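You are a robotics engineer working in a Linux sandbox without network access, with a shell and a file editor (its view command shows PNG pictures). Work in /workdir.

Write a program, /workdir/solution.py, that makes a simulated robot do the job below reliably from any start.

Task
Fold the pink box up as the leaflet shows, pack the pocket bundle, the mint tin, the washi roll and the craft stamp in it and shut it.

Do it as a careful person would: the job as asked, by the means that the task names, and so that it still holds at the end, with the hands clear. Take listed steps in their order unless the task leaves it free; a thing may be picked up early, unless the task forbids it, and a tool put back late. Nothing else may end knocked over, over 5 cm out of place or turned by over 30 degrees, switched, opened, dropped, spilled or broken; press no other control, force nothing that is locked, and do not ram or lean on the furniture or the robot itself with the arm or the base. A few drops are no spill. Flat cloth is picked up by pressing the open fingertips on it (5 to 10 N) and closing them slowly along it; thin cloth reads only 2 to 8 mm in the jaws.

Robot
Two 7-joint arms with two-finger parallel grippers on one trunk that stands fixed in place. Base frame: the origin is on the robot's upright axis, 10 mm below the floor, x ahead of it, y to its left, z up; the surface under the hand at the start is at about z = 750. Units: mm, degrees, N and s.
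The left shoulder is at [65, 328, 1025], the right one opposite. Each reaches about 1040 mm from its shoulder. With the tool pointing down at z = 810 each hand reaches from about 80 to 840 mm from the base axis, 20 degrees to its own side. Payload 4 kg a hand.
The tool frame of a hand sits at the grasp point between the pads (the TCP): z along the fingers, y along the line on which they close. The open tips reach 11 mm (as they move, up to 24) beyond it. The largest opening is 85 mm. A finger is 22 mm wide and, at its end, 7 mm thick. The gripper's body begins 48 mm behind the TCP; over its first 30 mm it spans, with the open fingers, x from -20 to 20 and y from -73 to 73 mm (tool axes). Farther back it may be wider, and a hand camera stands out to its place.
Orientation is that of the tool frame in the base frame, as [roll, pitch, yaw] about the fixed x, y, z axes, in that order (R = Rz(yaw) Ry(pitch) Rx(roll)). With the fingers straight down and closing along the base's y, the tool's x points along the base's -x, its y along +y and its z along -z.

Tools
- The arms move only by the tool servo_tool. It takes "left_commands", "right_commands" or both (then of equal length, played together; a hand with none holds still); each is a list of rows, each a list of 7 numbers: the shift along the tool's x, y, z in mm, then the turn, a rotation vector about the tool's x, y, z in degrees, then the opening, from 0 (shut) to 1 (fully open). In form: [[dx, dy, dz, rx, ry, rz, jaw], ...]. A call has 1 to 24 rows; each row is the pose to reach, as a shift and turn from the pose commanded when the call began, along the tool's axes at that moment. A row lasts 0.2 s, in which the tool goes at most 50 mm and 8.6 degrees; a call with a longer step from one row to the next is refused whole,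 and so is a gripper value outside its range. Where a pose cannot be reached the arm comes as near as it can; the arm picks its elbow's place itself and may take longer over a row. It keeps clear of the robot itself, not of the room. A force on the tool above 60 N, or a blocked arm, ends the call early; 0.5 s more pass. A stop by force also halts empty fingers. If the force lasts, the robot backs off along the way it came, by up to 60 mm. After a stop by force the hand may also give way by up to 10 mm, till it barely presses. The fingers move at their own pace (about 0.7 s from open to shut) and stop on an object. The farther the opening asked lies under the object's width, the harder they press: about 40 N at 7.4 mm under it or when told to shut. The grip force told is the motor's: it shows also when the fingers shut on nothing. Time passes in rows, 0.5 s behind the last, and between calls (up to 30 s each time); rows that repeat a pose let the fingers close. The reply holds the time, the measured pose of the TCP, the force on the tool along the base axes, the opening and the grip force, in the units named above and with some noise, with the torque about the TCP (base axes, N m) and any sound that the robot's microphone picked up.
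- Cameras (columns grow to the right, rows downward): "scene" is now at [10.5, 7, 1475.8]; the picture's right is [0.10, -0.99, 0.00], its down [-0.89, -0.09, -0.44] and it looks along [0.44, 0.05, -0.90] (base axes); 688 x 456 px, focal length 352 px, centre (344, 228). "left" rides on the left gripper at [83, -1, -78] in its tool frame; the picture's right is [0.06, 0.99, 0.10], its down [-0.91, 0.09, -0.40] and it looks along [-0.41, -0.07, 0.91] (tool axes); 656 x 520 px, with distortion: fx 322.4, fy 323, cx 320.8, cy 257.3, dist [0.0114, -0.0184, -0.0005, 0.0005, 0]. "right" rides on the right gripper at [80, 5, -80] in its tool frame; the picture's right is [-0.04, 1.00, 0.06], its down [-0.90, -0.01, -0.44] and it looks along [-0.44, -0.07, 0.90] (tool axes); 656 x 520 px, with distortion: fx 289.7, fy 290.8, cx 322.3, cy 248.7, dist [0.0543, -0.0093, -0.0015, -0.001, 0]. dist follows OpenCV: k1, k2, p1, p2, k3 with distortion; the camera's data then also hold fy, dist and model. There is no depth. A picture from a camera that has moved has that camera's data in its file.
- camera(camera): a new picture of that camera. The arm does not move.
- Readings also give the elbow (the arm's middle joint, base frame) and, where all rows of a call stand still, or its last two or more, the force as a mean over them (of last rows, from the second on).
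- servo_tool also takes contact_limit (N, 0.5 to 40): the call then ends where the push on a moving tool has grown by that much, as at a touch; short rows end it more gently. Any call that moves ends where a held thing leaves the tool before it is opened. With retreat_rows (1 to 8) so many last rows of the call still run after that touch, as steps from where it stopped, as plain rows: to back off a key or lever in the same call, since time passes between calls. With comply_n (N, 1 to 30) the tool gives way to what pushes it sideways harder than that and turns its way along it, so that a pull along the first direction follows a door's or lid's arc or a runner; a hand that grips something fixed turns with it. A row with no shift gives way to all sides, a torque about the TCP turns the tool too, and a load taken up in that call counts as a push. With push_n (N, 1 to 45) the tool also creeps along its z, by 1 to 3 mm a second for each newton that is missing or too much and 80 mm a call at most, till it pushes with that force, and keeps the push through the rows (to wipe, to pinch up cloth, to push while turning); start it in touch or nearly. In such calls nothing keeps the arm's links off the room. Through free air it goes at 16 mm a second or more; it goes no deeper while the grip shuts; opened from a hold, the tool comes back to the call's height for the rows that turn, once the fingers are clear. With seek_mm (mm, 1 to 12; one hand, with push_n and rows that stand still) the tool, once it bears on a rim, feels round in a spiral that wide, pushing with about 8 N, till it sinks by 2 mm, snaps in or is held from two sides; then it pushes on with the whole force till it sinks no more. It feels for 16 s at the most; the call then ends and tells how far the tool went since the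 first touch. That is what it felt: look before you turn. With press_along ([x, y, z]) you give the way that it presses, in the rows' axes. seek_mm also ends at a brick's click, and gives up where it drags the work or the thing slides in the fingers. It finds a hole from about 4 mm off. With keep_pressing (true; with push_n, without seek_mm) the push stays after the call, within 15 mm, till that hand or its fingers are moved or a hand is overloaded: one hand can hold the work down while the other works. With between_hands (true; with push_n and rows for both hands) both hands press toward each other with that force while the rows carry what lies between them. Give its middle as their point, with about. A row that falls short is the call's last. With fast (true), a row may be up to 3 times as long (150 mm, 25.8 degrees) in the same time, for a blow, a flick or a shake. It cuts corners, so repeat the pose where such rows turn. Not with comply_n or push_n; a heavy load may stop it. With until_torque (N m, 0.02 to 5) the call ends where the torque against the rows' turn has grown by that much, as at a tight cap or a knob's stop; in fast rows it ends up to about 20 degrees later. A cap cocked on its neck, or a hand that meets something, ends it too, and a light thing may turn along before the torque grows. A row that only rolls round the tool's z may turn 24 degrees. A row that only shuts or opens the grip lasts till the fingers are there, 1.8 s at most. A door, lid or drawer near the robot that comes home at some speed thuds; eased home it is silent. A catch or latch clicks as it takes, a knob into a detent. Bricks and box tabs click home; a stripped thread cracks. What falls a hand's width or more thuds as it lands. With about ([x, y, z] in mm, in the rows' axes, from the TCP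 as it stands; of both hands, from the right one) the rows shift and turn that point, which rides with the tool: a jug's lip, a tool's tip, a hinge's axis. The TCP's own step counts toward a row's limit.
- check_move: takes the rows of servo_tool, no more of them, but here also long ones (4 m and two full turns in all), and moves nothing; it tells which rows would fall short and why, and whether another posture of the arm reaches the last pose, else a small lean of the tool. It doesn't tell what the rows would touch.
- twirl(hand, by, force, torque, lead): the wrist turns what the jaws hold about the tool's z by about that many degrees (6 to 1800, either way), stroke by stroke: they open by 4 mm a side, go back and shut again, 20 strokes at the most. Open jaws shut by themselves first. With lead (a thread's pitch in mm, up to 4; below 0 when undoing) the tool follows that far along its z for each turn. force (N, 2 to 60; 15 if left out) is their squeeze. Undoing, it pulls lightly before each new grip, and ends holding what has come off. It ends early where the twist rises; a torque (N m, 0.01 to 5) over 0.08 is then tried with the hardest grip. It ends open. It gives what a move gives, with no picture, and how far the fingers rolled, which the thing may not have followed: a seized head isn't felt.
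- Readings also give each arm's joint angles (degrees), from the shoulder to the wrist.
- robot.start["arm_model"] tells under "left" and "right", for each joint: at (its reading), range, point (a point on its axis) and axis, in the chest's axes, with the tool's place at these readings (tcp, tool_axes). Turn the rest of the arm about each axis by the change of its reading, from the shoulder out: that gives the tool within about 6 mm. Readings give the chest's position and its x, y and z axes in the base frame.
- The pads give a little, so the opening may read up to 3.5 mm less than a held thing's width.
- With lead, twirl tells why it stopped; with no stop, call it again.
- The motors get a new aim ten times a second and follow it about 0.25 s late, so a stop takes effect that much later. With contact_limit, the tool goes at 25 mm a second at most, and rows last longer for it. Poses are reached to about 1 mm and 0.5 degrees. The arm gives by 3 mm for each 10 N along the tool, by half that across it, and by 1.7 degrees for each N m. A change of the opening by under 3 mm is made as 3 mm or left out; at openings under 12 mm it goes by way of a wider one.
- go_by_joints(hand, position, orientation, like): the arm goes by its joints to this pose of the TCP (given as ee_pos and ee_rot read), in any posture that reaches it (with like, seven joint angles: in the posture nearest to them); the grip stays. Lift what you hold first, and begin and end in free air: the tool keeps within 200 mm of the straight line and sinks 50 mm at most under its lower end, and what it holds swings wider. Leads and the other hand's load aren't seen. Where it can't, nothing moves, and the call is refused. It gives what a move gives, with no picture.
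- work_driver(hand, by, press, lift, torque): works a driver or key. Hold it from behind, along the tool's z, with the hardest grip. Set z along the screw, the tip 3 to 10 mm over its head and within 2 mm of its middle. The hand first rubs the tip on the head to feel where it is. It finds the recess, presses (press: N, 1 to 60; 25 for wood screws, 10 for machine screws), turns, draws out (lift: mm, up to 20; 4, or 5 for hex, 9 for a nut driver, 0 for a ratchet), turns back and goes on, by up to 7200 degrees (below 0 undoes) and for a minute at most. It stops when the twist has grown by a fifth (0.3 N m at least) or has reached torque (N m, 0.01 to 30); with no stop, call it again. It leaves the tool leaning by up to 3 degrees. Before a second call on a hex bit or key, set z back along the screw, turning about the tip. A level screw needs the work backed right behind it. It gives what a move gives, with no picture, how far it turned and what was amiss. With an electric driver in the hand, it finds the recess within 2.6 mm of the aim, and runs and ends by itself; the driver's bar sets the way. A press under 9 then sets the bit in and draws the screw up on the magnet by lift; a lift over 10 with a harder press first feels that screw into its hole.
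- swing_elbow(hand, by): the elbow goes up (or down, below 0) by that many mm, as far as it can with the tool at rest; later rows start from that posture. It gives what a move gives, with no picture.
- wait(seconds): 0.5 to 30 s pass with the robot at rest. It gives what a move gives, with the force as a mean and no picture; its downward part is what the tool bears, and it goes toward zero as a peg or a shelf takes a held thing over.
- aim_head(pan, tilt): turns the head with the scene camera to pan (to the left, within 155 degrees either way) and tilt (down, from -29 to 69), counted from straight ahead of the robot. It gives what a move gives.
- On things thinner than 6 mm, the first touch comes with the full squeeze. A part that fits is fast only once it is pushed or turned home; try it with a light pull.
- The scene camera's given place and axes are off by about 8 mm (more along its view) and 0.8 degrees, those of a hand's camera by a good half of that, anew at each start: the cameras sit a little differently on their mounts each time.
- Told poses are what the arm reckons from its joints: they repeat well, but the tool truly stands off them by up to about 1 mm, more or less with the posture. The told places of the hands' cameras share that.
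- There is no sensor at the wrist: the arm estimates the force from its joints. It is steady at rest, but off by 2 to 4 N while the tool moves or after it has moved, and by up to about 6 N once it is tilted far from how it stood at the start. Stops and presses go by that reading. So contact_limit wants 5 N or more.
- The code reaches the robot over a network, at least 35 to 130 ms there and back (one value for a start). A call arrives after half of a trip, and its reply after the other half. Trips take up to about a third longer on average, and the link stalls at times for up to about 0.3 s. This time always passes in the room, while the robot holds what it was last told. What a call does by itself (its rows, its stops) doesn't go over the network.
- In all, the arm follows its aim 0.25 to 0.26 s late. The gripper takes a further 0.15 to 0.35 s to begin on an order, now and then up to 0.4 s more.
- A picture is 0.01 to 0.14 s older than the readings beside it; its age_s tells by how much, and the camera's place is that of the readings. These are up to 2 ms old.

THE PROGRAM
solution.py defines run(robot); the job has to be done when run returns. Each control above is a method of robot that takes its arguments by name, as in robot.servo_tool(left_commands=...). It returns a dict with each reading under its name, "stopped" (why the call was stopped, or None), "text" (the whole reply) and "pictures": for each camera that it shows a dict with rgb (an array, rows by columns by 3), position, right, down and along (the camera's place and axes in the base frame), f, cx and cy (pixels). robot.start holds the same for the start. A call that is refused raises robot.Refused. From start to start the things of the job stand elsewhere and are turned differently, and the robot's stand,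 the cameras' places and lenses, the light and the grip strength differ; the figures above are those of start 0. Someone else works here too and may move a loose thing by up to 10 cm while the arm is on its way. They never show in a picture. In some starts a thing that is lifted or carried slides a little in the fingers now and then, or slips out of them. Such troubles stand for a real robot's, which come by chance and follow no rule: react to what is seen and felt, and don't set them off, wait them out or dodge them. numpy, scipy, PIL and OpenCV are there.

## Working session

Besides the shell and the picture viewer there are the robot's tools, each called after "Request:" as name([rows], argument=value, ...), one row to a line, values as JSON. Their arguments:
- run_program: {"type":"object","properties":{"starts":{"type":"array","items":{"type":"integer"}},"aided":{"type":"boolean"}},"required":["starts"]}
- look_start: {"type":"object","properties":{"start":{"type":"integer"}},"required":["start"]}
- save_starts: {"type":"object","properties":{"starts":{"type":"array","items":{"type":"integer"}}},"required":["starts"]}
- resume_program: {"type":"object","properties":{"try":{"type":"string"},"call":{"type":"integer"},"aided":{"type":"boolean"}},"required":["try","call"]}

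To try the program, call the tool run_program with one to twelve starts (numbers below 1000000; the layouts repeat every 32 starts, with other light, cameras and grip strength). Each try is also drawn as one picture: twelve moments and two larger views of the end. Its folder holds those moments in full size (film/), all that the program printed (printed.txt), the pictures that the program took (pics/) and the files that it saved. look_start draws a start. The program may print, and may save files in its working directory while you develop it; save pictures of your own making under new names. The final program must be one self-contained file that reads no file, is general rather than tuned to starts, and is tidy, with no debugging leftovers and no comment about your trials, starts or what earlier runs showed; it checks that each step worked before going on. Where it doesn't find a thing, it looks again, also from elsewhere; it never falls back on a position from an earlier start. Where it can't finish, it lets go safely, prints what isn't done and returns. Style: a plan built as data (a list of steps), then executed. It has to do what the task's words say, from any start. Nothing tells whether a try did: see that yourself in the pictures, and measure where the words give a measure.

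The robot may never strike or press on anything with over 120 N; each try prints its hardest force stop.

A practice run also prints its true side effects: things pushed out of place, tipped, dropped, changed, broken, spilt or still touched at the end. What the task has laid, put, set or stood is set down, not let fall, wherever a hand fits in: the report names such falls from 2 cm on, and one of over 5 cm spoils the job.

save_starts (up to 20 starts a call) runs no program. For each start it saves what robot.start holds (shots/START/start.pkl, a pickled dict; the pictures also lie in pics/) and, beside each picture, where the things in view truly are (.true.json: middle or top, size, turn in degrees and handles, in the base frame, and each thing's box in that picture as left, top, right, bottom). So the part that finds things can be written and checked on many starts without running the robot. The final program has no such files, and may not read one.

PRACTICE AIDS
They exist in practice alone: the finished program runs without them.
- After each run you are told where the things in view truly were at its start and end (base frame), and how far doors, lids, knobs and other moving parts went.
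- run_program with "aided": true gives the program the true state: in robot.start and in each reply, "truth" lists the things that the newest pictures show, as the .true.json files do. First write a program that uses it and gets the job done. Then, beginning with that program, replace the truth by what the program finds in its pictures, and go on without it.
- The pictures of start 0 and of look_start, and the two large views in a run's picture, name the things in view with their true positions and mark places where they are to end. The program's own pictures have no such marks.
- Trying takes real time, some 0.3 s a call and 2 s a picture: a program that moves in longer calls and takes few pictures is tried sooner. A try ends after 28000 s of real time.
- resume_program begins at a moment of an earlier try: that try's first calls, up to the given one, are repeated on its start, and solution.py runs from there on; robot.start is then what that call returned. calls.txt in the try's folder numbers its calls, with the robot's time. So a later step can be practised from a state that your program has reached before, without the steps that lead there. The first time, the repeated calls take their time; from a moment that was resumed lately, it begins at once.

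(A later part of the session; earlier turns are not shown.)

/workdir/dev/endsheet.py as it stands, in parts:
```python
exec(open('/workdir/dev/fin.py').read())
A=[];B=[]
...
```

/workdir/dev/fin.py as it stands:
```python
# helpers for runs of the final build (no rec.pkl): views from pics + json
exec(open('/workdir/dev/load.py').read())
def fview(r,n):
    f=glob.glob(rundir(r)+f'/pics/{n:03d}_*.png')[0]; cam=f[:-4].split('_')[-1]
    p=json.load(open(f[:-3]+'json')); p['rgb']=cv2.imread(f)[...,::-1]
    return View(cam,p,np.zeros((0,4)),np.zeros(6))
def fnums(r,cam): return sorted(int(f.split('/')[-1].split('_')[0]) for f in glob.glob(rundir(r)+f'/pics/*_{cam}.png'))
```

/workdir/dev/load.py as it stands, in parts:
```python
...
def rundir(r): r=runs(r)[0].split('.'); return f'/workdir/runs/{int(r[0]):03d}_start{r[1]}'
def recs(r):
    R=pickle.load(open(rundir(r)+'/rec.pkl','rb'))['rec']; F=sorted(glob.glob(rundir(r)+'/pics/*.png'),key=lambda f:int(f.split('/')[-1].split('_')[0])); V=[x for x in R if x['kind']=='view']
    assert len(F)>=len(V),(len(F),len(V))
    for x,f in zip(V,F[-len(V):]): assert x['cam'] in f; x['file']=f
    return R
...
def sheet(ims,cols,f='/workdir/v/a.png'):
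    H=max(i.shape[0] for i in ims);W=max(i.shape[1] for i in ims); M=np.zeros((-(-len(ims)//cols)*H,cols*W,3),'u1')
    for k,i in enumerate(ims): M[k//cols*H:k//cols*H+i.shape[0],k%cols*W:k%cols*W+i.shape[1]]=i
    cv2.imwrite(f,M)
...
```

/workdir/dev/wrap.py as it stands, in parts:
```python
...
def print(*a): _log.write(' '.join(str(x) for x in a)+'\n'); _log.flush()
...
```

View /workdir/v/a.png

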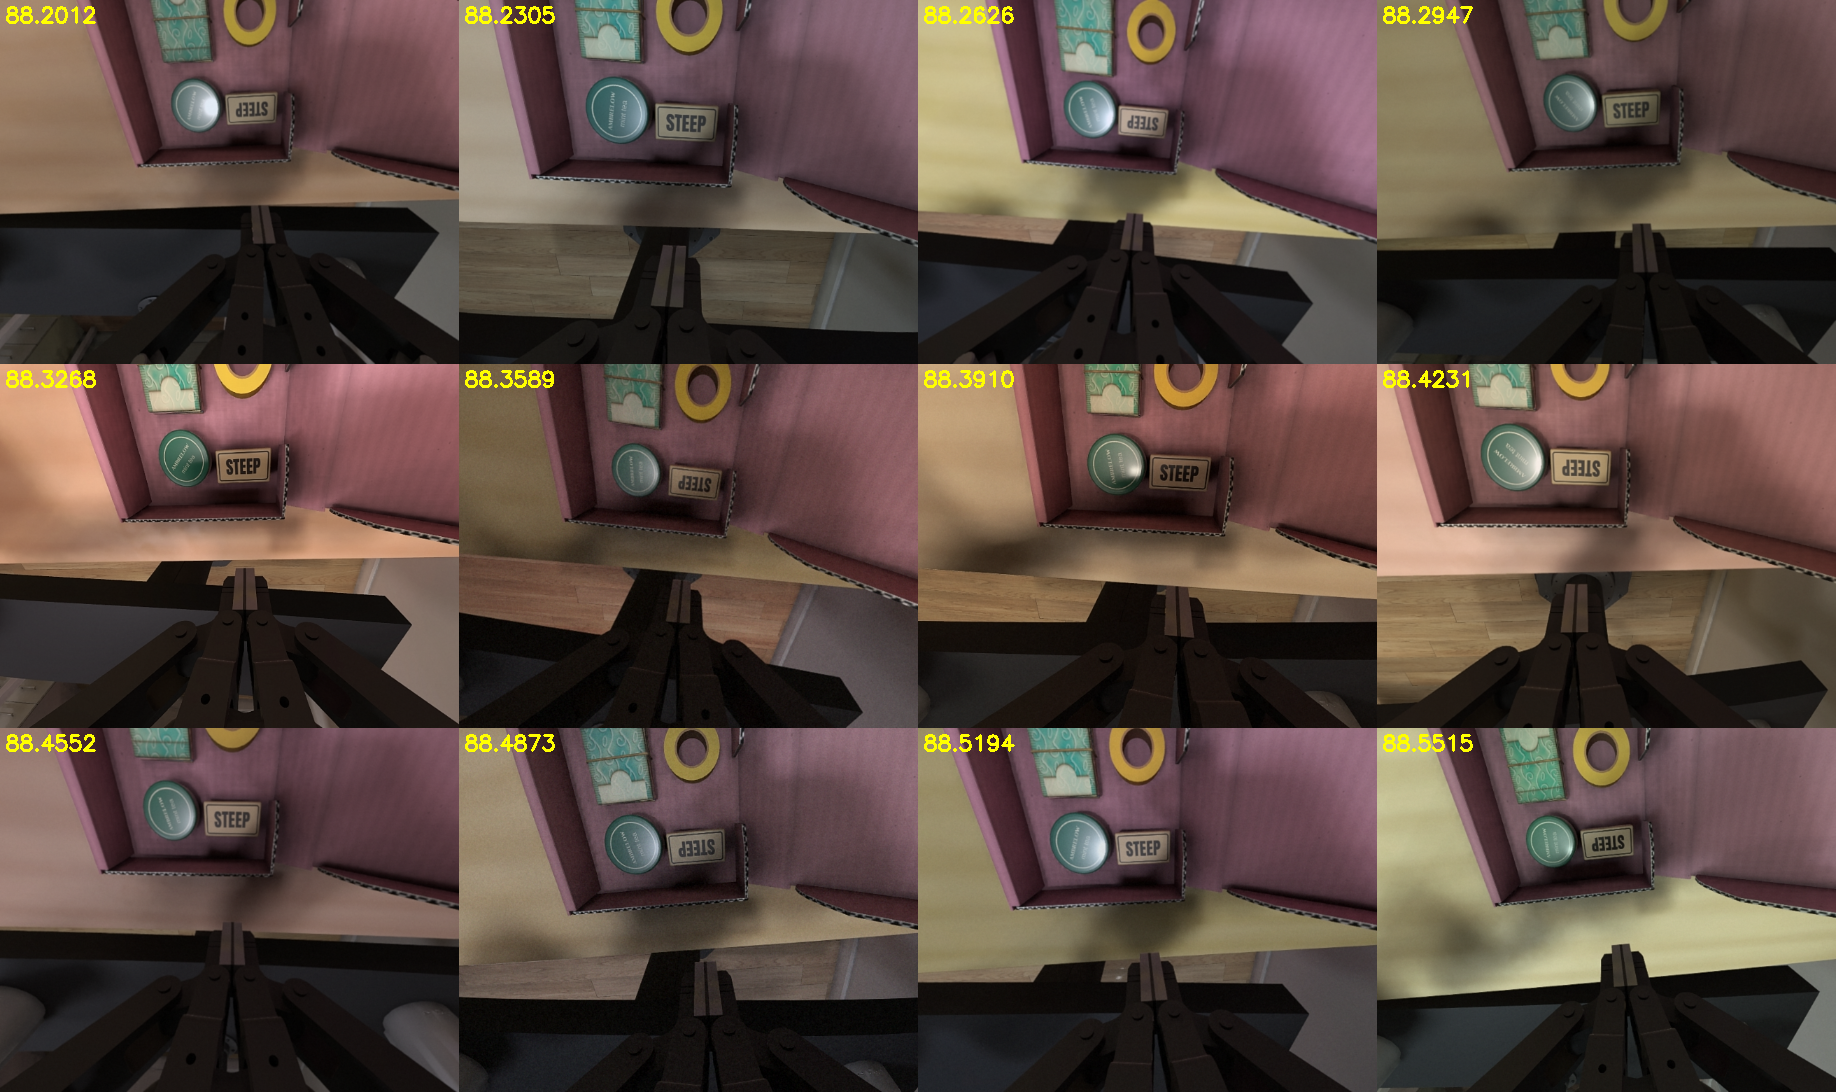

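View /workdir/v/b.png

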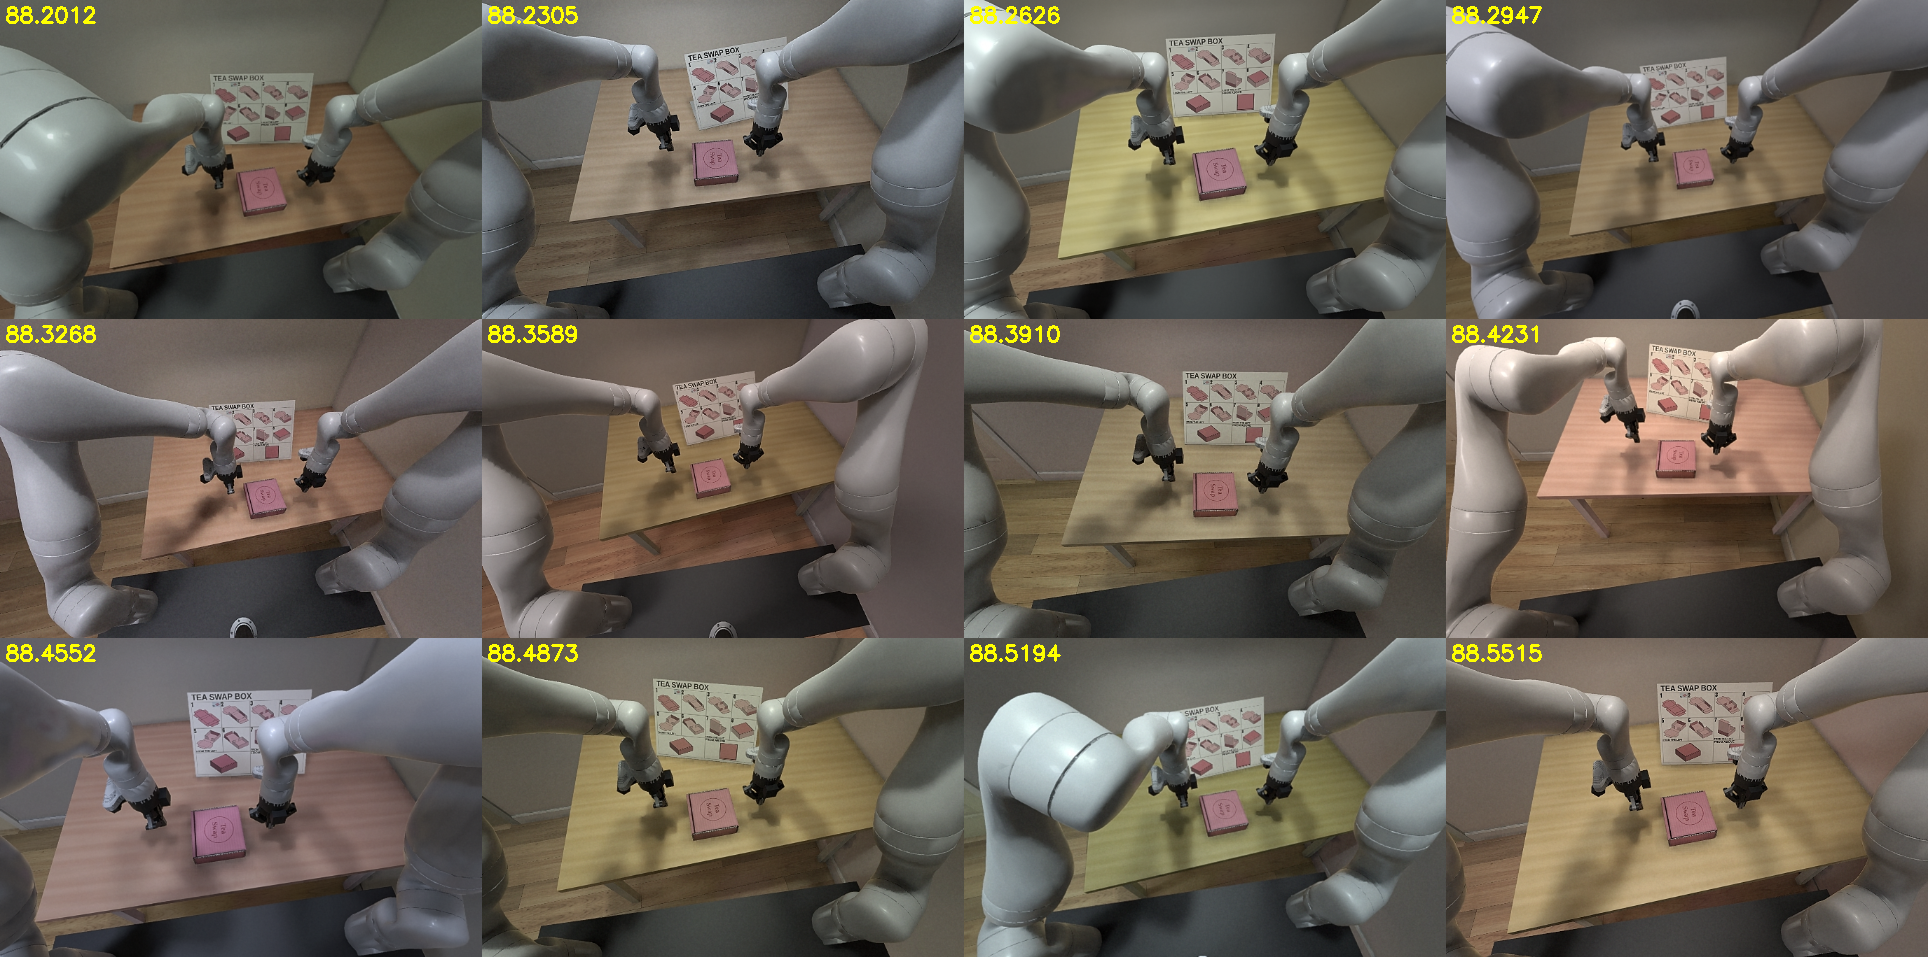

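```bash
cd /workdir && cp solution.py dev/solution_088.py && cat > /tmp/t.py <<'E'
exec(open('/workdir/dev/fin.py').read())
r='88.5515'; F=sorted(glob.glob(rundir(r)+'/pics/*.png'))
print([f.split('/')[-1][:-4] for f in F[-52:]])
F=[f for f in F if 'left' in f and 335<int(f.split('/')[-1][:3])<385][:12]
ims=[]
for f in F:
    im=cv2.resize(cv2.imread(f),(394,312)); cv2.putText(im,f.split('/')[-1],(5,20),0,.6,(0,255,255),2); ims.append(im)
sheet(ims,4)
E
python3 /tmp/t.py
```

```text
['323_scene', '324_left', '325_right', '327_scene', '328_left', '332_scene', '333_left', '334_right', '341_scene', '342_left', '343_right', '351_scene', '352_left', '353_right', '355_scene', '357_left', '360_left', '373_left', '375_left', '377_left', '379_left', '381_left', '391_scene', '392_left', '398_left', '401_left', '406_scene', '407_left', '413_left', '415_left', '418_left', '423_scene', '424_left', '430_left', '432_left', '435_left', '440_scene', '441_left', '447_left', '449_left', '452_left', '457_scene', '458_left', '464_left', '467_scene', '468_left', '469_right', '485_right', '488_right', '489_scene', '490_left', '491_right']
```

View /workdir/v/a.png

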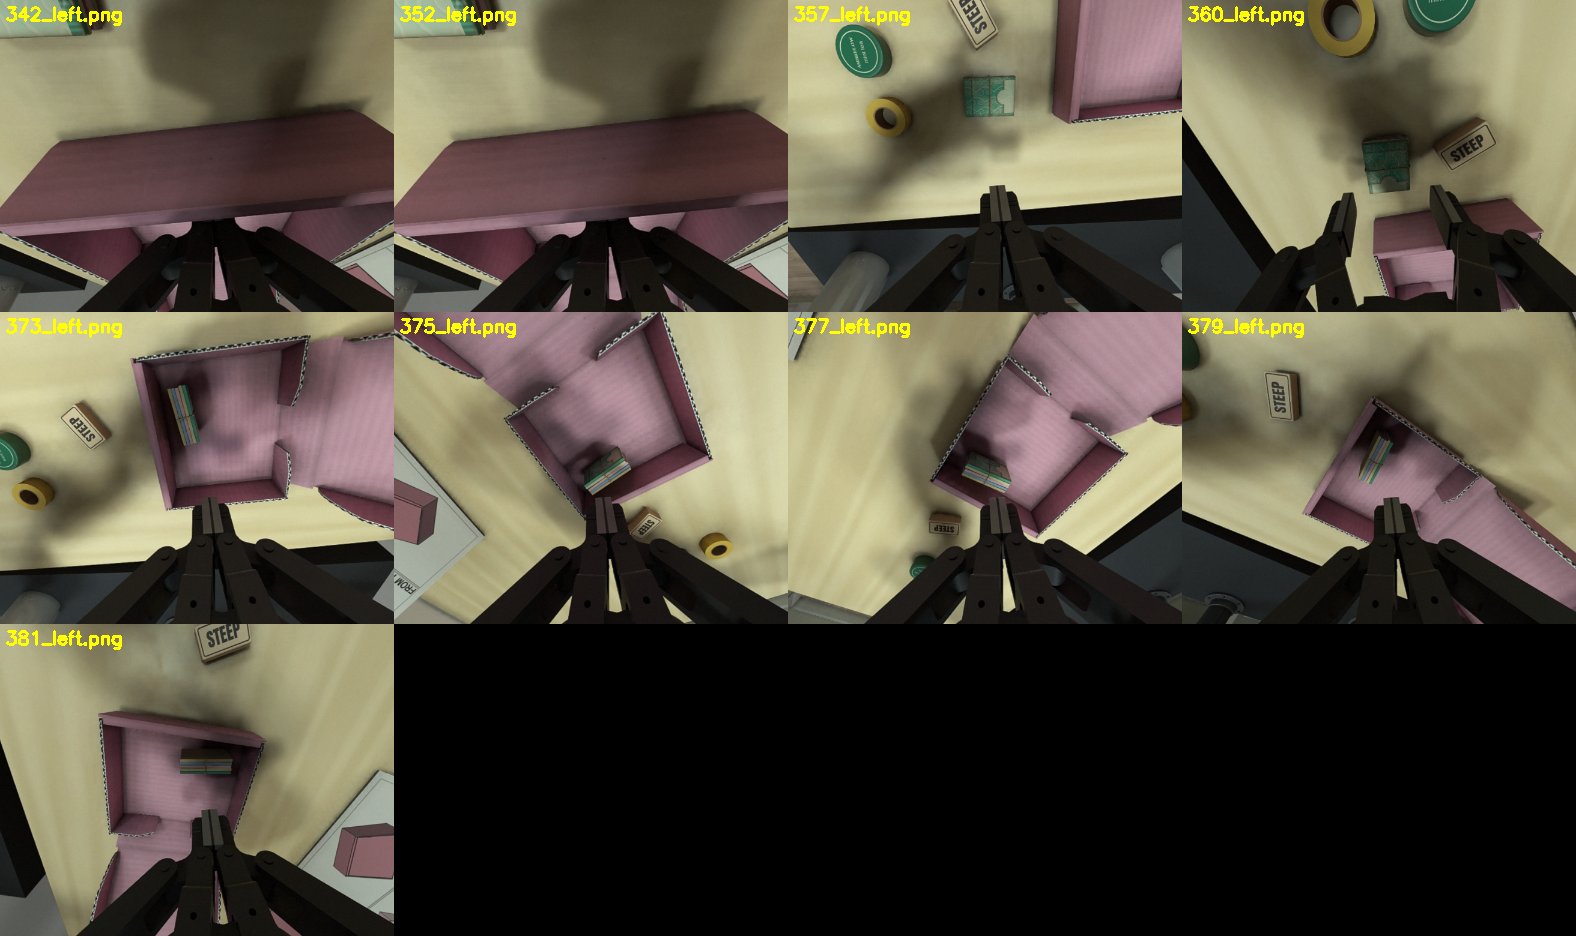

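Request:
run_program(starts=[6412,6733,7054,7375,7696,8017,8338,8659,8980,9301])

```text
start 6412: the program ran to its end; ended at 822 s after 421 calls; force stops 0; side effects: none; picture: runs/089_start6412/film.png
truly, at the start (base frame, mm): pink box middle [476.0, -247.0, 749.0], turned -150.0 degrees; pocket bundle middle [414.0, 144.0, 756.0], turned -71.0 degrees; pink box inside top [477.0, -249.0, 751.0], turned -150.0 degrees; mint tin middle [442.0, 219.0, 757.0], turned -22.0 degrees; washi roll middle [498.0, 168.0, 756.0], turned -12.0 degrees; craft stamp middle [518.0, 54.0, 758.0], turned -157.0 degrees; pink box left side middle [568.0, -194.0, 749.0], turned to -0.0 degrees (shut 90.0, open 0.0); pink box back wall middle [526.0, -335.0, 749.0], turned to -0.0 degrees (shut 90.0, open 0.0); pink box front wall middle [425.0, -159.0, 749.0], turned to -0.0 degrees (shut 90.0, open 0.0); pink box right side middle [384.0, -300.0, 749.0], turned to -0.0 degrees (shut 90.0, open 0.0); pink box wall top middle [412.0, -135.0, 749.0], turned to -0.0 degrees (shut 90.0, open 0.0); pink box left back ear middle [618.0, -282.0, 749.0], turned to 0.0 degrees (shut 90.0, open 0.0); pink box left front ear middle [517.0, -105.0, 749.0], turned to -0.0 degrees (shut 90.0, open 0.0); pink box right back ear middle [434.0, -387.0, 749.0], turned to 0.0 degrees (shut 90.0, open 0.0); pink box right front ear middle [333.0, -211.0, 749.0], turned to -0.0 degrees (shut 90.0, open 0.0); pink box inner wall middle [398.0, -111.0, 749.0], turned to 0.0 degrees (shut 90.0, open 0.0)
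truly, at the end (base frame, mm): pink box middle [448.0, -101.0, 749.0], turned 178.0 degrees; pink box inside top [448.0, -103.0, 751.0], turned 178.0 degrees; pink box wall top middle [451.0, -28.0, 798.0], turned to 90.8 degrees (shut 90.0, open 0.0); pink box front wall middle [451.0, -24.0, 774.0], turned to 89.4 degrees (shut 90.0, open 0.0); pink box lid flap middle [451.0, -36.0, 779.0], turned to 87.2 degrees (shut 90.0, open 0.0); pink box inner wall middle [451.0, -31.0, 774.0], turned to 88.4 degrees (shut 90.0, open 0.0); pink box back wall middle [446.0, -179.0, 774.0], turned to 87.4 degrees (shut 90.0, open 0.0); pink box left back ear middle [500.0, -176.0, 774.0], turned to 89.4 degrees (shut 90.0, open 0.0); pink box lid middle [448.0, -108.0, 799.0], turned to 92.4 degrees (shut 90.0, open 0.0); pink box right lid wing middle [371.0, -102.0, 780.0], turned to 89.8 degrees (shut 90.0, open 0.0); pink box right side middle [367.0, -98.0, 774.0], turned to 89.7 degrees (shut 90.0, open 0.0); pink box left lid wing middle [523.0, -108.0, 780.0], turned to 95.9 degrees (shut 90.0, open 0.0); pink box left side middle [530.0, -104.0, 774.0], turned to 89.7 degrees (shut 90.0, open 0.0); leaflet middle [839.0, -161.0, 881.0], turned -105.0 degrees
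truly, parts that move: pink box left side turns from 90 (shut) to 0 (open) degrees: -0 at the start, -0 to 144 on the way, 89.7 at the end; pink box back wall turns from 90 (shut) to 0 (open) degrees: -0 at the start, -0.1 to 90.5 on the way, 87.4 at the end; pink box front wall turns from 90 (shut) to 0 (open) degrees: -0 at the start, -0.1 to 92.9 on the way, 89.4 at the end; pink box right side turns from 90 (shut) to 0 (open) degrees: -0 at the start, -0 to 144.2 on the way, 89.7 at the end; pink box wall top turns from 90 (shut) to 0 (open) degrees: -0 at the start, -0.1 to 94 on the way, 90.8 at the end; pink box left back ear turns from 90 (shut) to 0 (open) degrees: 0 at the start, -21.8 to 157.9 on the way, 89.4 at the end; pink box left front ear turns from 90 (shut) to 0 (open) degrees: -0 at the start, -21.9 to 159.1 on the way, 89.6 at the end; pink box right back ear turns from 90 (shut) to 0 (open) degrees: 0 at the start, -22.5 to 158.5 on the way, 89.5 at the end
done: clear the view
done: find the flat box
done: lay it square
done: check the cameras
done: fold the near side up
done: make room behind
done: fold the far side up
done: fold the far back ear in
done: fold the near back ear in
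done: fold the far front ear in
done: fold the near front ear in
done: raise the front wall
done: roll it over till its tabs catch
done: draw the lid into reach
done: fold the near wing up
done: make room behind the lid
done: fold the far wing up
done: fold the flap up
done: raise the back wall
done: look for the things
done: pack the pocket bundle
done: pack the mint tin
done: pack the washi roll
done: pack the craft stamp
done: shut the lid

start 6733: the program ran to its end; ended at 837 s after 425 calls; force stops 0; side effects: none; picture: runs/089_start6733/film.png
truly, at the start (base frame, mm): pink box middle [441.0, -158.0, 750.0], turned -180.0 degrees; pocket bundle middle [368.0, 78.0, 758.0], turned -44.0 degrees; pink box inside top [441.0, -159.0, 751.0], turned -180.0 degrees; mint tin middle [460.0, 119.0, 758.0], turned 0.0 degrees; washi roll middle [431.0, 202.0, 757.0], turned 45.0 degrees; craft stamp middle [327.0, 225.0, 758.0], turned 48.0 degrees; pink box front wall middle [441.0, -56.0, 750.0], turned to -0.0 degrees (shut 90.0, open 0.0); pink box wall top middle [441.0, -29.0, 750.0], turned to -0.0 degrees (shut 90.0, open 0.0); pink box left side middle [547.0, -157.0, 750.0], turned to -0.0 degrees (shut 90.0, open 0.0); pink box right side middle [335.0, -158.0, 750.0], turned to -0.0 degrees (shut 90.0, open 0.0); pink box inner wall middle [441.0, -1.0, 750.0], turned to 0.0 degrees (shut 90.0, open 0.0); pink box left front ear middle [547.0, -55.0, 750.0], turned to -0.0 degrees (shut 90.0, open 0.0); pink box right front ear middle [335.0, -56.0, 750.0], turned to -0.0 degrees (shut 90.0, open 0.0); pink box back wall middle [442.0, -259.0, 750.0], turned to -0.0 degrees (shut 90.0, open 0.0); pink box left back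 ear middle [548.0, -258.0, 750.0], turned to 0.0 degrees (shut 90.0, open 0.0); pink box right back ear middle [336.0, -259.0, 750.0], turned to 0.0 degrees (shut 90.0, open 0.0)
truly, at the end (base frame, mm): pink box middle [401.0, -77.0, 750.0], turned 180.0 degrees; pink box inside top [401.0, -79.0, 751.0], turned 180.0 degrees; pink box wall top middle [401.0, -4.0, 799.0], turned to 91.1 degrees (shut 90.0, open 0.0); pink box front wall middle [401.0, 0.0, 774.0], turned to 89.4 degrees (shut 90.0, open 0.0); pink box lid flap middle [401.0, -12.0, 779.0], turned to 87.2 degrees (shut 90.0, open 0.0); pink box inner wall middle [401.0, -7.0, 774.0], turned to 88.1 degrees (shut 90.0, open 0.0); pink box back wall middle [401.0, -155.0, 774.0], turned to 87.4 degrees (shut 90.0, open 0.0); pink box left back ear middle [455.0, -151.0, 774.0], turned to 89.5 degrees (shut 90.0, open 0.0); pink box lid middle [401.0, -84.0, 799.0], turned to 92.4 degrees (shut 90.0, open 0.0); pink box right lid wing middle [326.0, -81.0, 780.0], turned to 96.8 degrees (shut 90.0, open 0.0); pink box right side middle [319.0, -77.0, 774.0], turned to 89.7 degrees (shut 90.0, open 0.0); pink box left lid wing middle [478.0, -81.0, 780.0], turned to 89.6 degrees (shut 90.0, open 0.0); pink box left side middle [483.0, -77.0, 774.0], turned to 89.7 degrees (shut 90.0, open 0.0); leaflet middle [722.0, -276.0, 881.0], turned -92.0 degrees
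truly, parts that move: pink box front wall turns from 90 (shut) to 0 (open) degrees: -0 at the start, -0.1 to 95.1 on the way, 89.4 at the end; pink box wall top turns from 90 (shut) to 0 (open) degrees: -0 at the start, -0 to 94 on the way, 91.1 at the end; pink box left side turns from 90 (shut) to 0 (open) degrees: -0 at the start, -0 to 144.3 on the way, 89.7 at the end; pink box right side turns from 90 (shut) to 0 (open) degrees: -0 at the start, -0 to 144.7 on the way, 89.7 at the end; pink box inner wall turns from 90 (shut) to 0 (open) degrees: 0 at the start, 0 to 122 on the way, 88.1 at the end; pink box left front ear turns from 90 (shut) to 0 (open) degrees: -0 at the start, -22.7 to 159.1 on the way, 89.6 at the end; pink box right front ear turns from 90 (shut) to 0 (open) degrees: -0 at the start, -24 to 158.9 on the way, 89.6 at the end; pink box back wall turns from 90 (shut) to 0 (open) degrees: -0 at the start, -0.1 to 90.6 on the way, 87.4 at the end
done: clear the view
done: find the flat box
done: lay it square
done: check the cameras
done: fold the near side up
done: make room behind
done: fold the far side up
done: fold the far back ear in
done: fold the near back ear in
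done: fold the far front ear in
done: fold the near front ear in
done: raise the front wall
done: roll it over till its tabs catch
done: draw the lid into reach
done: fold the near wing up
done: make room behind the lid
done: fold the far wing up
done: fold the flap up
done: raise the back wall
done: look for the things
done: pack the pocket bundle
done: pack the mint tin
done: pack the washi roll
done: pack the craft stamp
done: shut the lid

start 7054: the program ran to its end; ended at 859 s after 426 calls; force stops 0; side effects: none; picture: runs/089_start7054/film.png
truly, at the start (base frame, mm): pink box middle [423.0, -67.0, 734.0], turned 170.0 degrees; pocket bundle middle [413.0, 183.0, 741.0], turned -91.0 degrees; pink box inside top [423.0, -69.0, 735.0], turned 170.0 degrees; mint tin middle [531.0, 196.0, 743.0], turned -14.0 degrees; washi roll middle [308.0, 288.0, 741.0], turned -22.0 degrees; craft stamp middle [474.0, 309.0, 742.0], turned 87.0 degrees; pink box left side middle [528.0, -86.0, 734.0], turned to -0.0 degrees (shut 90.0, open 0.0); pink box front wall middle [441.0, 33.0, 734.0], turned to -0.0 degrees (shut 90.0, open 0.0); pink box back wall middle [405.0, -167.0, 734.0], turned to -0.0 degrees (shut 90.0, open 0.0); pink box left front ear middle [546.0, 15.0, 734.0], turned to -0.0 degrees (shut 90.0, open 0.0); pink box wall top middle [446.0, 60.0, 734.0], turned to -0.0 degrees (shut 90.0, open 0.0); pink box left back ear middle [510.0, -185.0, 734.0], turned to 0.0 degrees (shut 90.0, open 0.0); pink box right side middle [319.0, -48.0, 734.0], turned to -0.0 degrees (shut 90.0, open 0.0); pink box inner wall middle [451.0, 87.0, 734.0], turned to 0.0 degrees (shut 90.0, open 0.0); pink box right front ear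 middle [337.0, 53.0, 734.0], turned to -0.0 degrees (shut 90.0, open 0.0); pink box right back ear middle [301.0, -147.0, 734.0], turned to 0.0 degrees (shut 90.0, open 0.0)
truly, at the end (base frame, mm): pink box middle [446.0, 23.0, 734.0], turned -177.0 degrees; pink box wall top middle [443.0, 97.0, 783.0], turned to 90.8 degrees (shut 90.0, open 0.0); pink box front wall middle [443.0, 100.0, 758.0], turned to 89.4 degrees (shut 90.0, open 0.0); pink box lid flap middle [443.0, 89.0, 763.0], turned to 87.1 degrees (shut 90.0, open 0.0); pink box inner wall middle [443.0, 93.0, 758.0], turned to 88.4 degrees (shut 90.0, open 0.0); pink box back wall middle [450.0, -54.0, 758.0], turned to 87.4 degrees (shut 90.0, open 0.0); pink box left back ear middle [504.0, -47.0, 758.0], turned to 89.7 degrees (shut 90.0, open 0.0); pink box lid middle [446.0, 16.0, 783.0], turned to 92.5 degrees (shut 90.0, open 0.0); pink box right lid wing middle [372.0, 16.0, 764.0], turned to 96.6 degrees (shut 90.0, open 0.0); pink box right side middle [365.0, 20.0, 758.0], turned to 89.7 degrees (shut 90.0, open 0.0); pink box left lid wing middle [523.0, 23.0, 764.0], turned to 89.8 degrees (shut 90.0, open 0.0); pink box left side middle [528.0, 27.0, 758.0], turned to 89.7 degrees (shut 90.0, open 0.0); leaflet middle [785.0, -165.0, 865.0], turned -78.0 degrees
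truly, parts that move: pink box left side turns from 90 (shut) to 0 (open) degrees: -0 at the start, -0 to 143.5 on the way, 89.7 at the end; pink box front wall turns from 90 (shut) to 0 (open) degrees: -0 at the start, -0.1 to 93 on the way, 89.4 at the end; pink box back wall turns from 90 (shut) to 0 (open) degrees: -0 at the start, -0.1 to 90.6 on the way, 87.4 at the end; pink box left front ear turns from 90 (shut) to 0 (open) degrees: -0 at the start, -20.7 to 156.6 on the way, 89.6 at the end; pink box wall top turns from 90 (shut) to 0 (open) degrees: -0 at the start, -0.1 to 94.2 on the way, 90.8 at the end; pink box left back ear turns from 90 (shut) to 0 (open) degrees: 0 at the start, -20.6 to 159.9 on the way, 89.7 at the end; pink box right side turns from 90 (shut) to 0 (open) degrees: -0 at the start, -0 to 144.3 on the way, 89.7 at the end; pink box inner wall turns from 90 (shut) to 0 (open) degrees: 0 at the start, 0 to 123.3 on the way, 88.4 at the end
done: clear the view
done: find the flat box
done: lay it square
done: check the cameras
done: fold the near side up
done: make room behind
done: fold the far side up
done: fold the far back ear in
done: fold the near back ear in
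done: fold the far front ear in
done: fold the near front ear in
done: raise the front wall
done: roll it over till its tabs catch
done: draw the lid into reach
done: fold the near wing up
done: make room behind the lid
done: fold the far wing up
done: fold the flap up
done: raise the back wall
done: look for the things
done: pack the pocket bundle
done: pack the mint tin
done: pack the washi roll
done: pack the craft stamp
done: shut the lid

start 7375: the program ran to its end; ended at 838 s after 422 calls; force stops 0; side effects: none; picture: runs/089_start7375/film.png
truly, at the start (base frame, mm): pink box middle [402.0, -129.0, 733.0], turned -159.0 degrees; pocket bundle middle [386.0, 137.0, 740.0], turned -85.0 degrees; pink box inside top [402.0, -131.0, 735.0], turned -159.0 degrees; mint tin middle [379.0, 240.0, 742.0], turned 20.0 degrees; washi roll middle [456.0, 228.0, 742.0], turned -48.0 degrees; craft stamp middle [459.0, 99.0, 742.0], turned -10.0 degrees; pink box left side middle [501.0, -91.0, 733.0], turned to -0.0 degrees (shut 90.0, open 0.0); pink box left back ear middle [537.0, -184.0, 733.0], turned to 0.0 degrees (shut 90.0, open 0.0); pink box back wall middle [439.0, -224.0, 733.0], turned to -0.0 degrees (shut 90.0, open 0.0); pink box left front ear middle [463.0, 5.0, 733.0], turned to -0.0 degrees (shut 90.0, open 0.0); pink box left lid wing middle [564.0, -281.0, 733.0], turned to 0.0 degrees (shut 90.0, open 0.0); pink box front wall middle [365.0, -35.0, 733.0], turned to -0.0 degrees (shut 90.0, open 0.0); leaflet middle [802.0, -96.0, 865.0], turned -79.0 degrees; pink box lid middle [474.0, -313.0, 733.0], turned to 0.0 degrees (shut 90.0, open 0.0); pink box wall top middle [355.0, -9.0, 733.0], turned to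 -0.0 degrees (shut 90.0, open 0.0); pink box right side middle [303.0, -168.0, 733.0], turned to -0.0 degrees (shut 90.0, open 0.0)
truly, at the end (base frame, mm): pink box middle [454.0, -60.0, 733.0], turned -177.0 degrees; pink box inside top [454.0, -62.0, 735.0], turned -177.0 degrees; pink box wall top middle [451.0, 14.0, 782.0], turned to 90.6 degrees (shut 90.0, open 0.0); pink box front wall middle [451.0, 17.0, 758.0], turned to 89.4 degrees (shut 90.0, open 0.0); pink box back wall middle [458.0, -137.0, 758.0], turned to 87.5 degrees (shut 90.0, open 0.0); pink box inner wall middle [451.0, 10.0, 758.0], turned to 88.6 degrees (shut 90.0, open 0.0); pink box lid flap middle [451.0, 5.0, 760.0], turned to 86.3 degrees (shut 90.0, open 0.0); pink box lid middle [455.0, -67.0, 781.0], turned to 93.4 degrees (shut 90.0, open 0.0); pink box right lid wing middle [378.0, -68.0, 762.0], turned to 90.5 degrees (shut 90.0, open 0.0); pink box right side middle [373.0, -64.0, 758.0], turned to 89.7 degrees (shut 90.0, open 0.0); pink box left lid wing middle [529.0, -61.0, 763.0], turned to 98.2 degrees (shut 90.0, open 0.0); pink box left side middle [536.0, -56.0, 758.0], turned to 89.7 degrees (shut 90.0, open 0.0); leaflet middle [802.0, -96.0, 865.0], turned -79.0 degrees
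truly, parts that move: pink box left side turns from 90 (shut) to 0 (open) degrees: -0 at the start, -0 to 144.1 on the way, 89.7 at the end; pink box left back ear turns from 90 (shut) to 0 (open) degrees: 0 at the start, -22.1 to 158.4 on the way, 89.4 at the end; pink box back wall turns from 90 (shut) to 0 (open) degrees: -0 at the start, -0.1 to 90.5 on the way, 87.5 at the end; pink box left front ear turns from 90 (shut) to 0 (open) degrees: -0 at the start, -22.1 to 158.6 on the way, 89.6 at the end; pink box left lid wing turns from 90 (shut) to 0 (open) degrees: 0 at the start, 0 to 170.2 on the way, 98.2 at the end; pink box front wall turns from 90 (shut) to 0 (open) degrees: -0 at the start, -0.1 to 92.9 on the way, 89.4 at the end; pink box lid turns from 90 (shut) to 0 (open) degrees: 0 at the start, -0.3 to 93.7 on the way, 93.4 at the end; pink box wall top turns from 90 (shut) to 0 (open) degrees: -0 at the start, -0.1 to 94 on the way, 90.6 at the end
done: clear the view
done: find the flat box
done: lay it square
done: check the cameras
done: fold the near side up
done: make room behind
done: fold the far side up
done: fold the far back ear in
done: fold the near back ear in
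done: fold the far front ear in
done: fold the near front ear in
done: raise the front wall
done: roll it over till its tabs catch
done: draw the lid into reach
done: fold the near wing up
done: make room behind the lid
done: fold the far wing up
done: fold the flap up
done: raise the back wall
done: look for the things
done: pack the pocket bundle
done: pack the mint tin
done: pack the washi roll
done: pack the craft stamp
done: shut the lid

start 7696: the program ran to its end; ended at 874 s after 436 calls; force stops 0; side effects: none; picture: runs/089_start7696/film.png
truly, at the start (base frame, mm): pink box middle [483.0, -19.0, 746.0], turned 166.0 degrees; pocket bundle middle [404.0, 243.0, 754.0], turned -57.0 degrees; pink box inside top [482.0, -21.0, 748.0], turned 166.0 degrees; mint tin middle [392.0, 358.0, 754.0], turned -21.0 degrees; washi roll middle [533.0, 253.0, 754.0], turned 44.0 degrees; craft stamp middle [527.0, 352.0, 755.0], turned 89.0 degrees; pink box right side middle [380.0, 6.0, 746.0], turned to -0.0 degrees (shut 90.0, open 0.0); pink box right front ear middle [404.0, 105.0, 746.0], turned to -0.0 degrees (shut 90.0, open 0.0); pink box right back ear middle [356.0, -92.0, 746.0], turned to 0.0 degrees (shut 90.0, open 0.0); pink box front wall middle [507.0, 79.0, 746.0], turned to -0.0 degrees (shut 90.0, open 0.0); pink box back wall middle [458.0, -118.0, 746.0], turned to -0.0 degrees (shut 90.0, open 0.0); pink box wall top middle [514.0, 106.0, 746.0], turned to -0.0 degrees (shut 90.0, open 0.0); pink box inner wall middle [520.0, 133.0, 746.0], turned to 0.0 degrees (shut 90.0, open 0.0); pink box right lid wing middle [342.0, -191.0, 746.0], turned to 0.0 degrees (shut 90.0, open 0.0); pink box left side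 middle [586.0, -45.0, 746.0], turned to -0.0 degrees (shut 90.0, open 0.0); pink box lid middle [436.0, -211.0, 746.0], turned to 0.0 degrees (shut 90.0, open 0.0)
truly, at the end (base frame, mm): pink box middle [447.0, 21.0, 746.0], turned -174.0 degrees; pink box inside top [447.0, 20.0, 748.0], turned -174.0 degrees; pink box wall top middle [440.0, 95.0, 795.0], turned to 90.4 degrees (shut 90.0, open 0.0); pink box front wall middle [439.0, 98.0, 771.0], turned to 89.4 degrees (shut 90.0, open 0.0); pink box lid flap middle [440.0, 86.0, 775.0], turned to 87.2 degrees (shut 90.0, open 0.0); pink box inner wall middle [440.0, 91.0, 771.0], turned to 88.8 degrees (shut 90.0, open 0.0); pink box back wall middle [454.0, -56.0, 771.0], turned to 87.4 degrees (shut 90.0, open 0.0); pink box lid middle [447.0, 14.0, 795.0], turned to 92.4 degrees (shut 90.0, open 0.0); pink box right lid wing middle [372.0, 10.0, 777.0], turned to 95.3 degrees (shut 90.0, open 0.0); pink box right side middle [365.0, 14.0, 771.0], turned to 89.6 degrees (shut 90.0, open 0.0); pink box left side middle [528.0, 29.0, 771.0], turned to 89.6 degrees (shut 90.0, open 0.0); leaflet middle [802.0, -138.0, 877.0], turned -100.0 degrees
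truly, parts that move: pink box right side turns from 90 (shut) to 0 (open) degrees: -0 at the start, -0 to 143.5 on the way, 89.6 at the end; pink box right front ear turns from 90 (shut) to 0 (open) degrees: -0 at the start, -20.7 to 159.5 on the way, 89.6 at the end; pink box right back ear turns from 90 (shut) to 0 (open) degrees: 0 at the start, -20.7 to 158.8 on the way, 89.4 at the end; pink box front wall turns from 90 (shut) to 0 (open) degrees: -0 at the start, -0.1 to 93 on the way, 89.4 at the end; pink box back wall turns from 90 (shut) to 0 (open) degrees: -0 at the start, -0.1 to 90.6 on the way, 87.4 at the end; pink box wall top turns from 90 (shut) to 0 (open) degrees: -0 at the start, -0.1 to 93.9 on the way, 90.4 at the end; pink box inner wall turns from 90 (shut) to 0 (open) degrees: 0 at the start, 0 to 122.6 on the way, 88.8 at the end; pink box right lid wing turns from 90 (shut) to 0 (open) degrees: 0 at the start, 0 to 164.9 on the way, 95.3 at the end
done: clear the view
done: find the flat box
done: lay it square
done: check the cameras
done: fold the near side up
done: make room behind
done: fold the far side up
done: fold the far back ear in
done: fold the near back ear in
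done: fold the far front ear in
done: fold the near front ear in
done: raise the front wall
done: roll it over till its tabs catch
done: draw the lid into reach
done: fold the near wing up
done: make room behind the lid
done: fold the far wing up
done: fold the flap up
done: raise the back wall
done: look for the things
done: pack the pocket bundle
done: pack the mint tin
done: pack the washi roll
done: pack the craft stamp
done: shut the lid

start 8017: the program ran to its end; ended at 926 s after 455 calls; force stops 0; side effects: none; picture: runs/089_start8017/film.png
truly, at the start (base frame, mm): pink box middle [408.0, -230.0, 751.0], turned 175.0 degrees; pocket bundle middle [402.0, 109.0, 759.0], turned -77.0 degrees; pink box inside top [408.0, -232.0, 753.0], turned 175.0 degrees; mint tin middle [328.0, 252.0, 760.0], turned -2.0 degrees; washi roll middle [431.0, 258.0, 759.0], turned -14.0 degrees; craft stamp middle [493.0, 162.0, 760.0], turned -105.0 degrees; pink box front wall middle [417.0, -129.0, 751.0], turned to -0.0 degrees (shut 90.0, open 0.0); pink box wall top middle [419.0, -101.0, 751.0], turned to -0.0 degrees (shut 90.0, open 0.0); pink box inner wall middle [421.0, -74.0, 751.0], turned to 0.0 degrees (shut 90.0, open 0.0); pink box left front ear middle [523.0, -137.0, 751.0], turned to -0.0 degrees (shut 90.0, open 0.0); pink box right front ear middle [311.0, -119.0, 751.0], turned to -0.0 degrees (shut 90.0, open 0.0); pink box left side middle [514.0, -239.0, 751.0], turned to -0.0 degrees (shut 90.0, open 0.0); pink box right side middle [302.0, -221.0, 751.0], turned to -0.0 degrees (shut 90.0, open 0.0); leaflet middle [707.0, -197.0, 883.0], turned -88.0 degrees; pink box back wall middle [400.0, -331.0, 751.0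], turned to -0.0 degrees (shut 90.0, open 0.0); pink box left back ear middle [505.0, -339.0, 751.0], turned to 0.0 degrees (shut 90.0, open 0.0)
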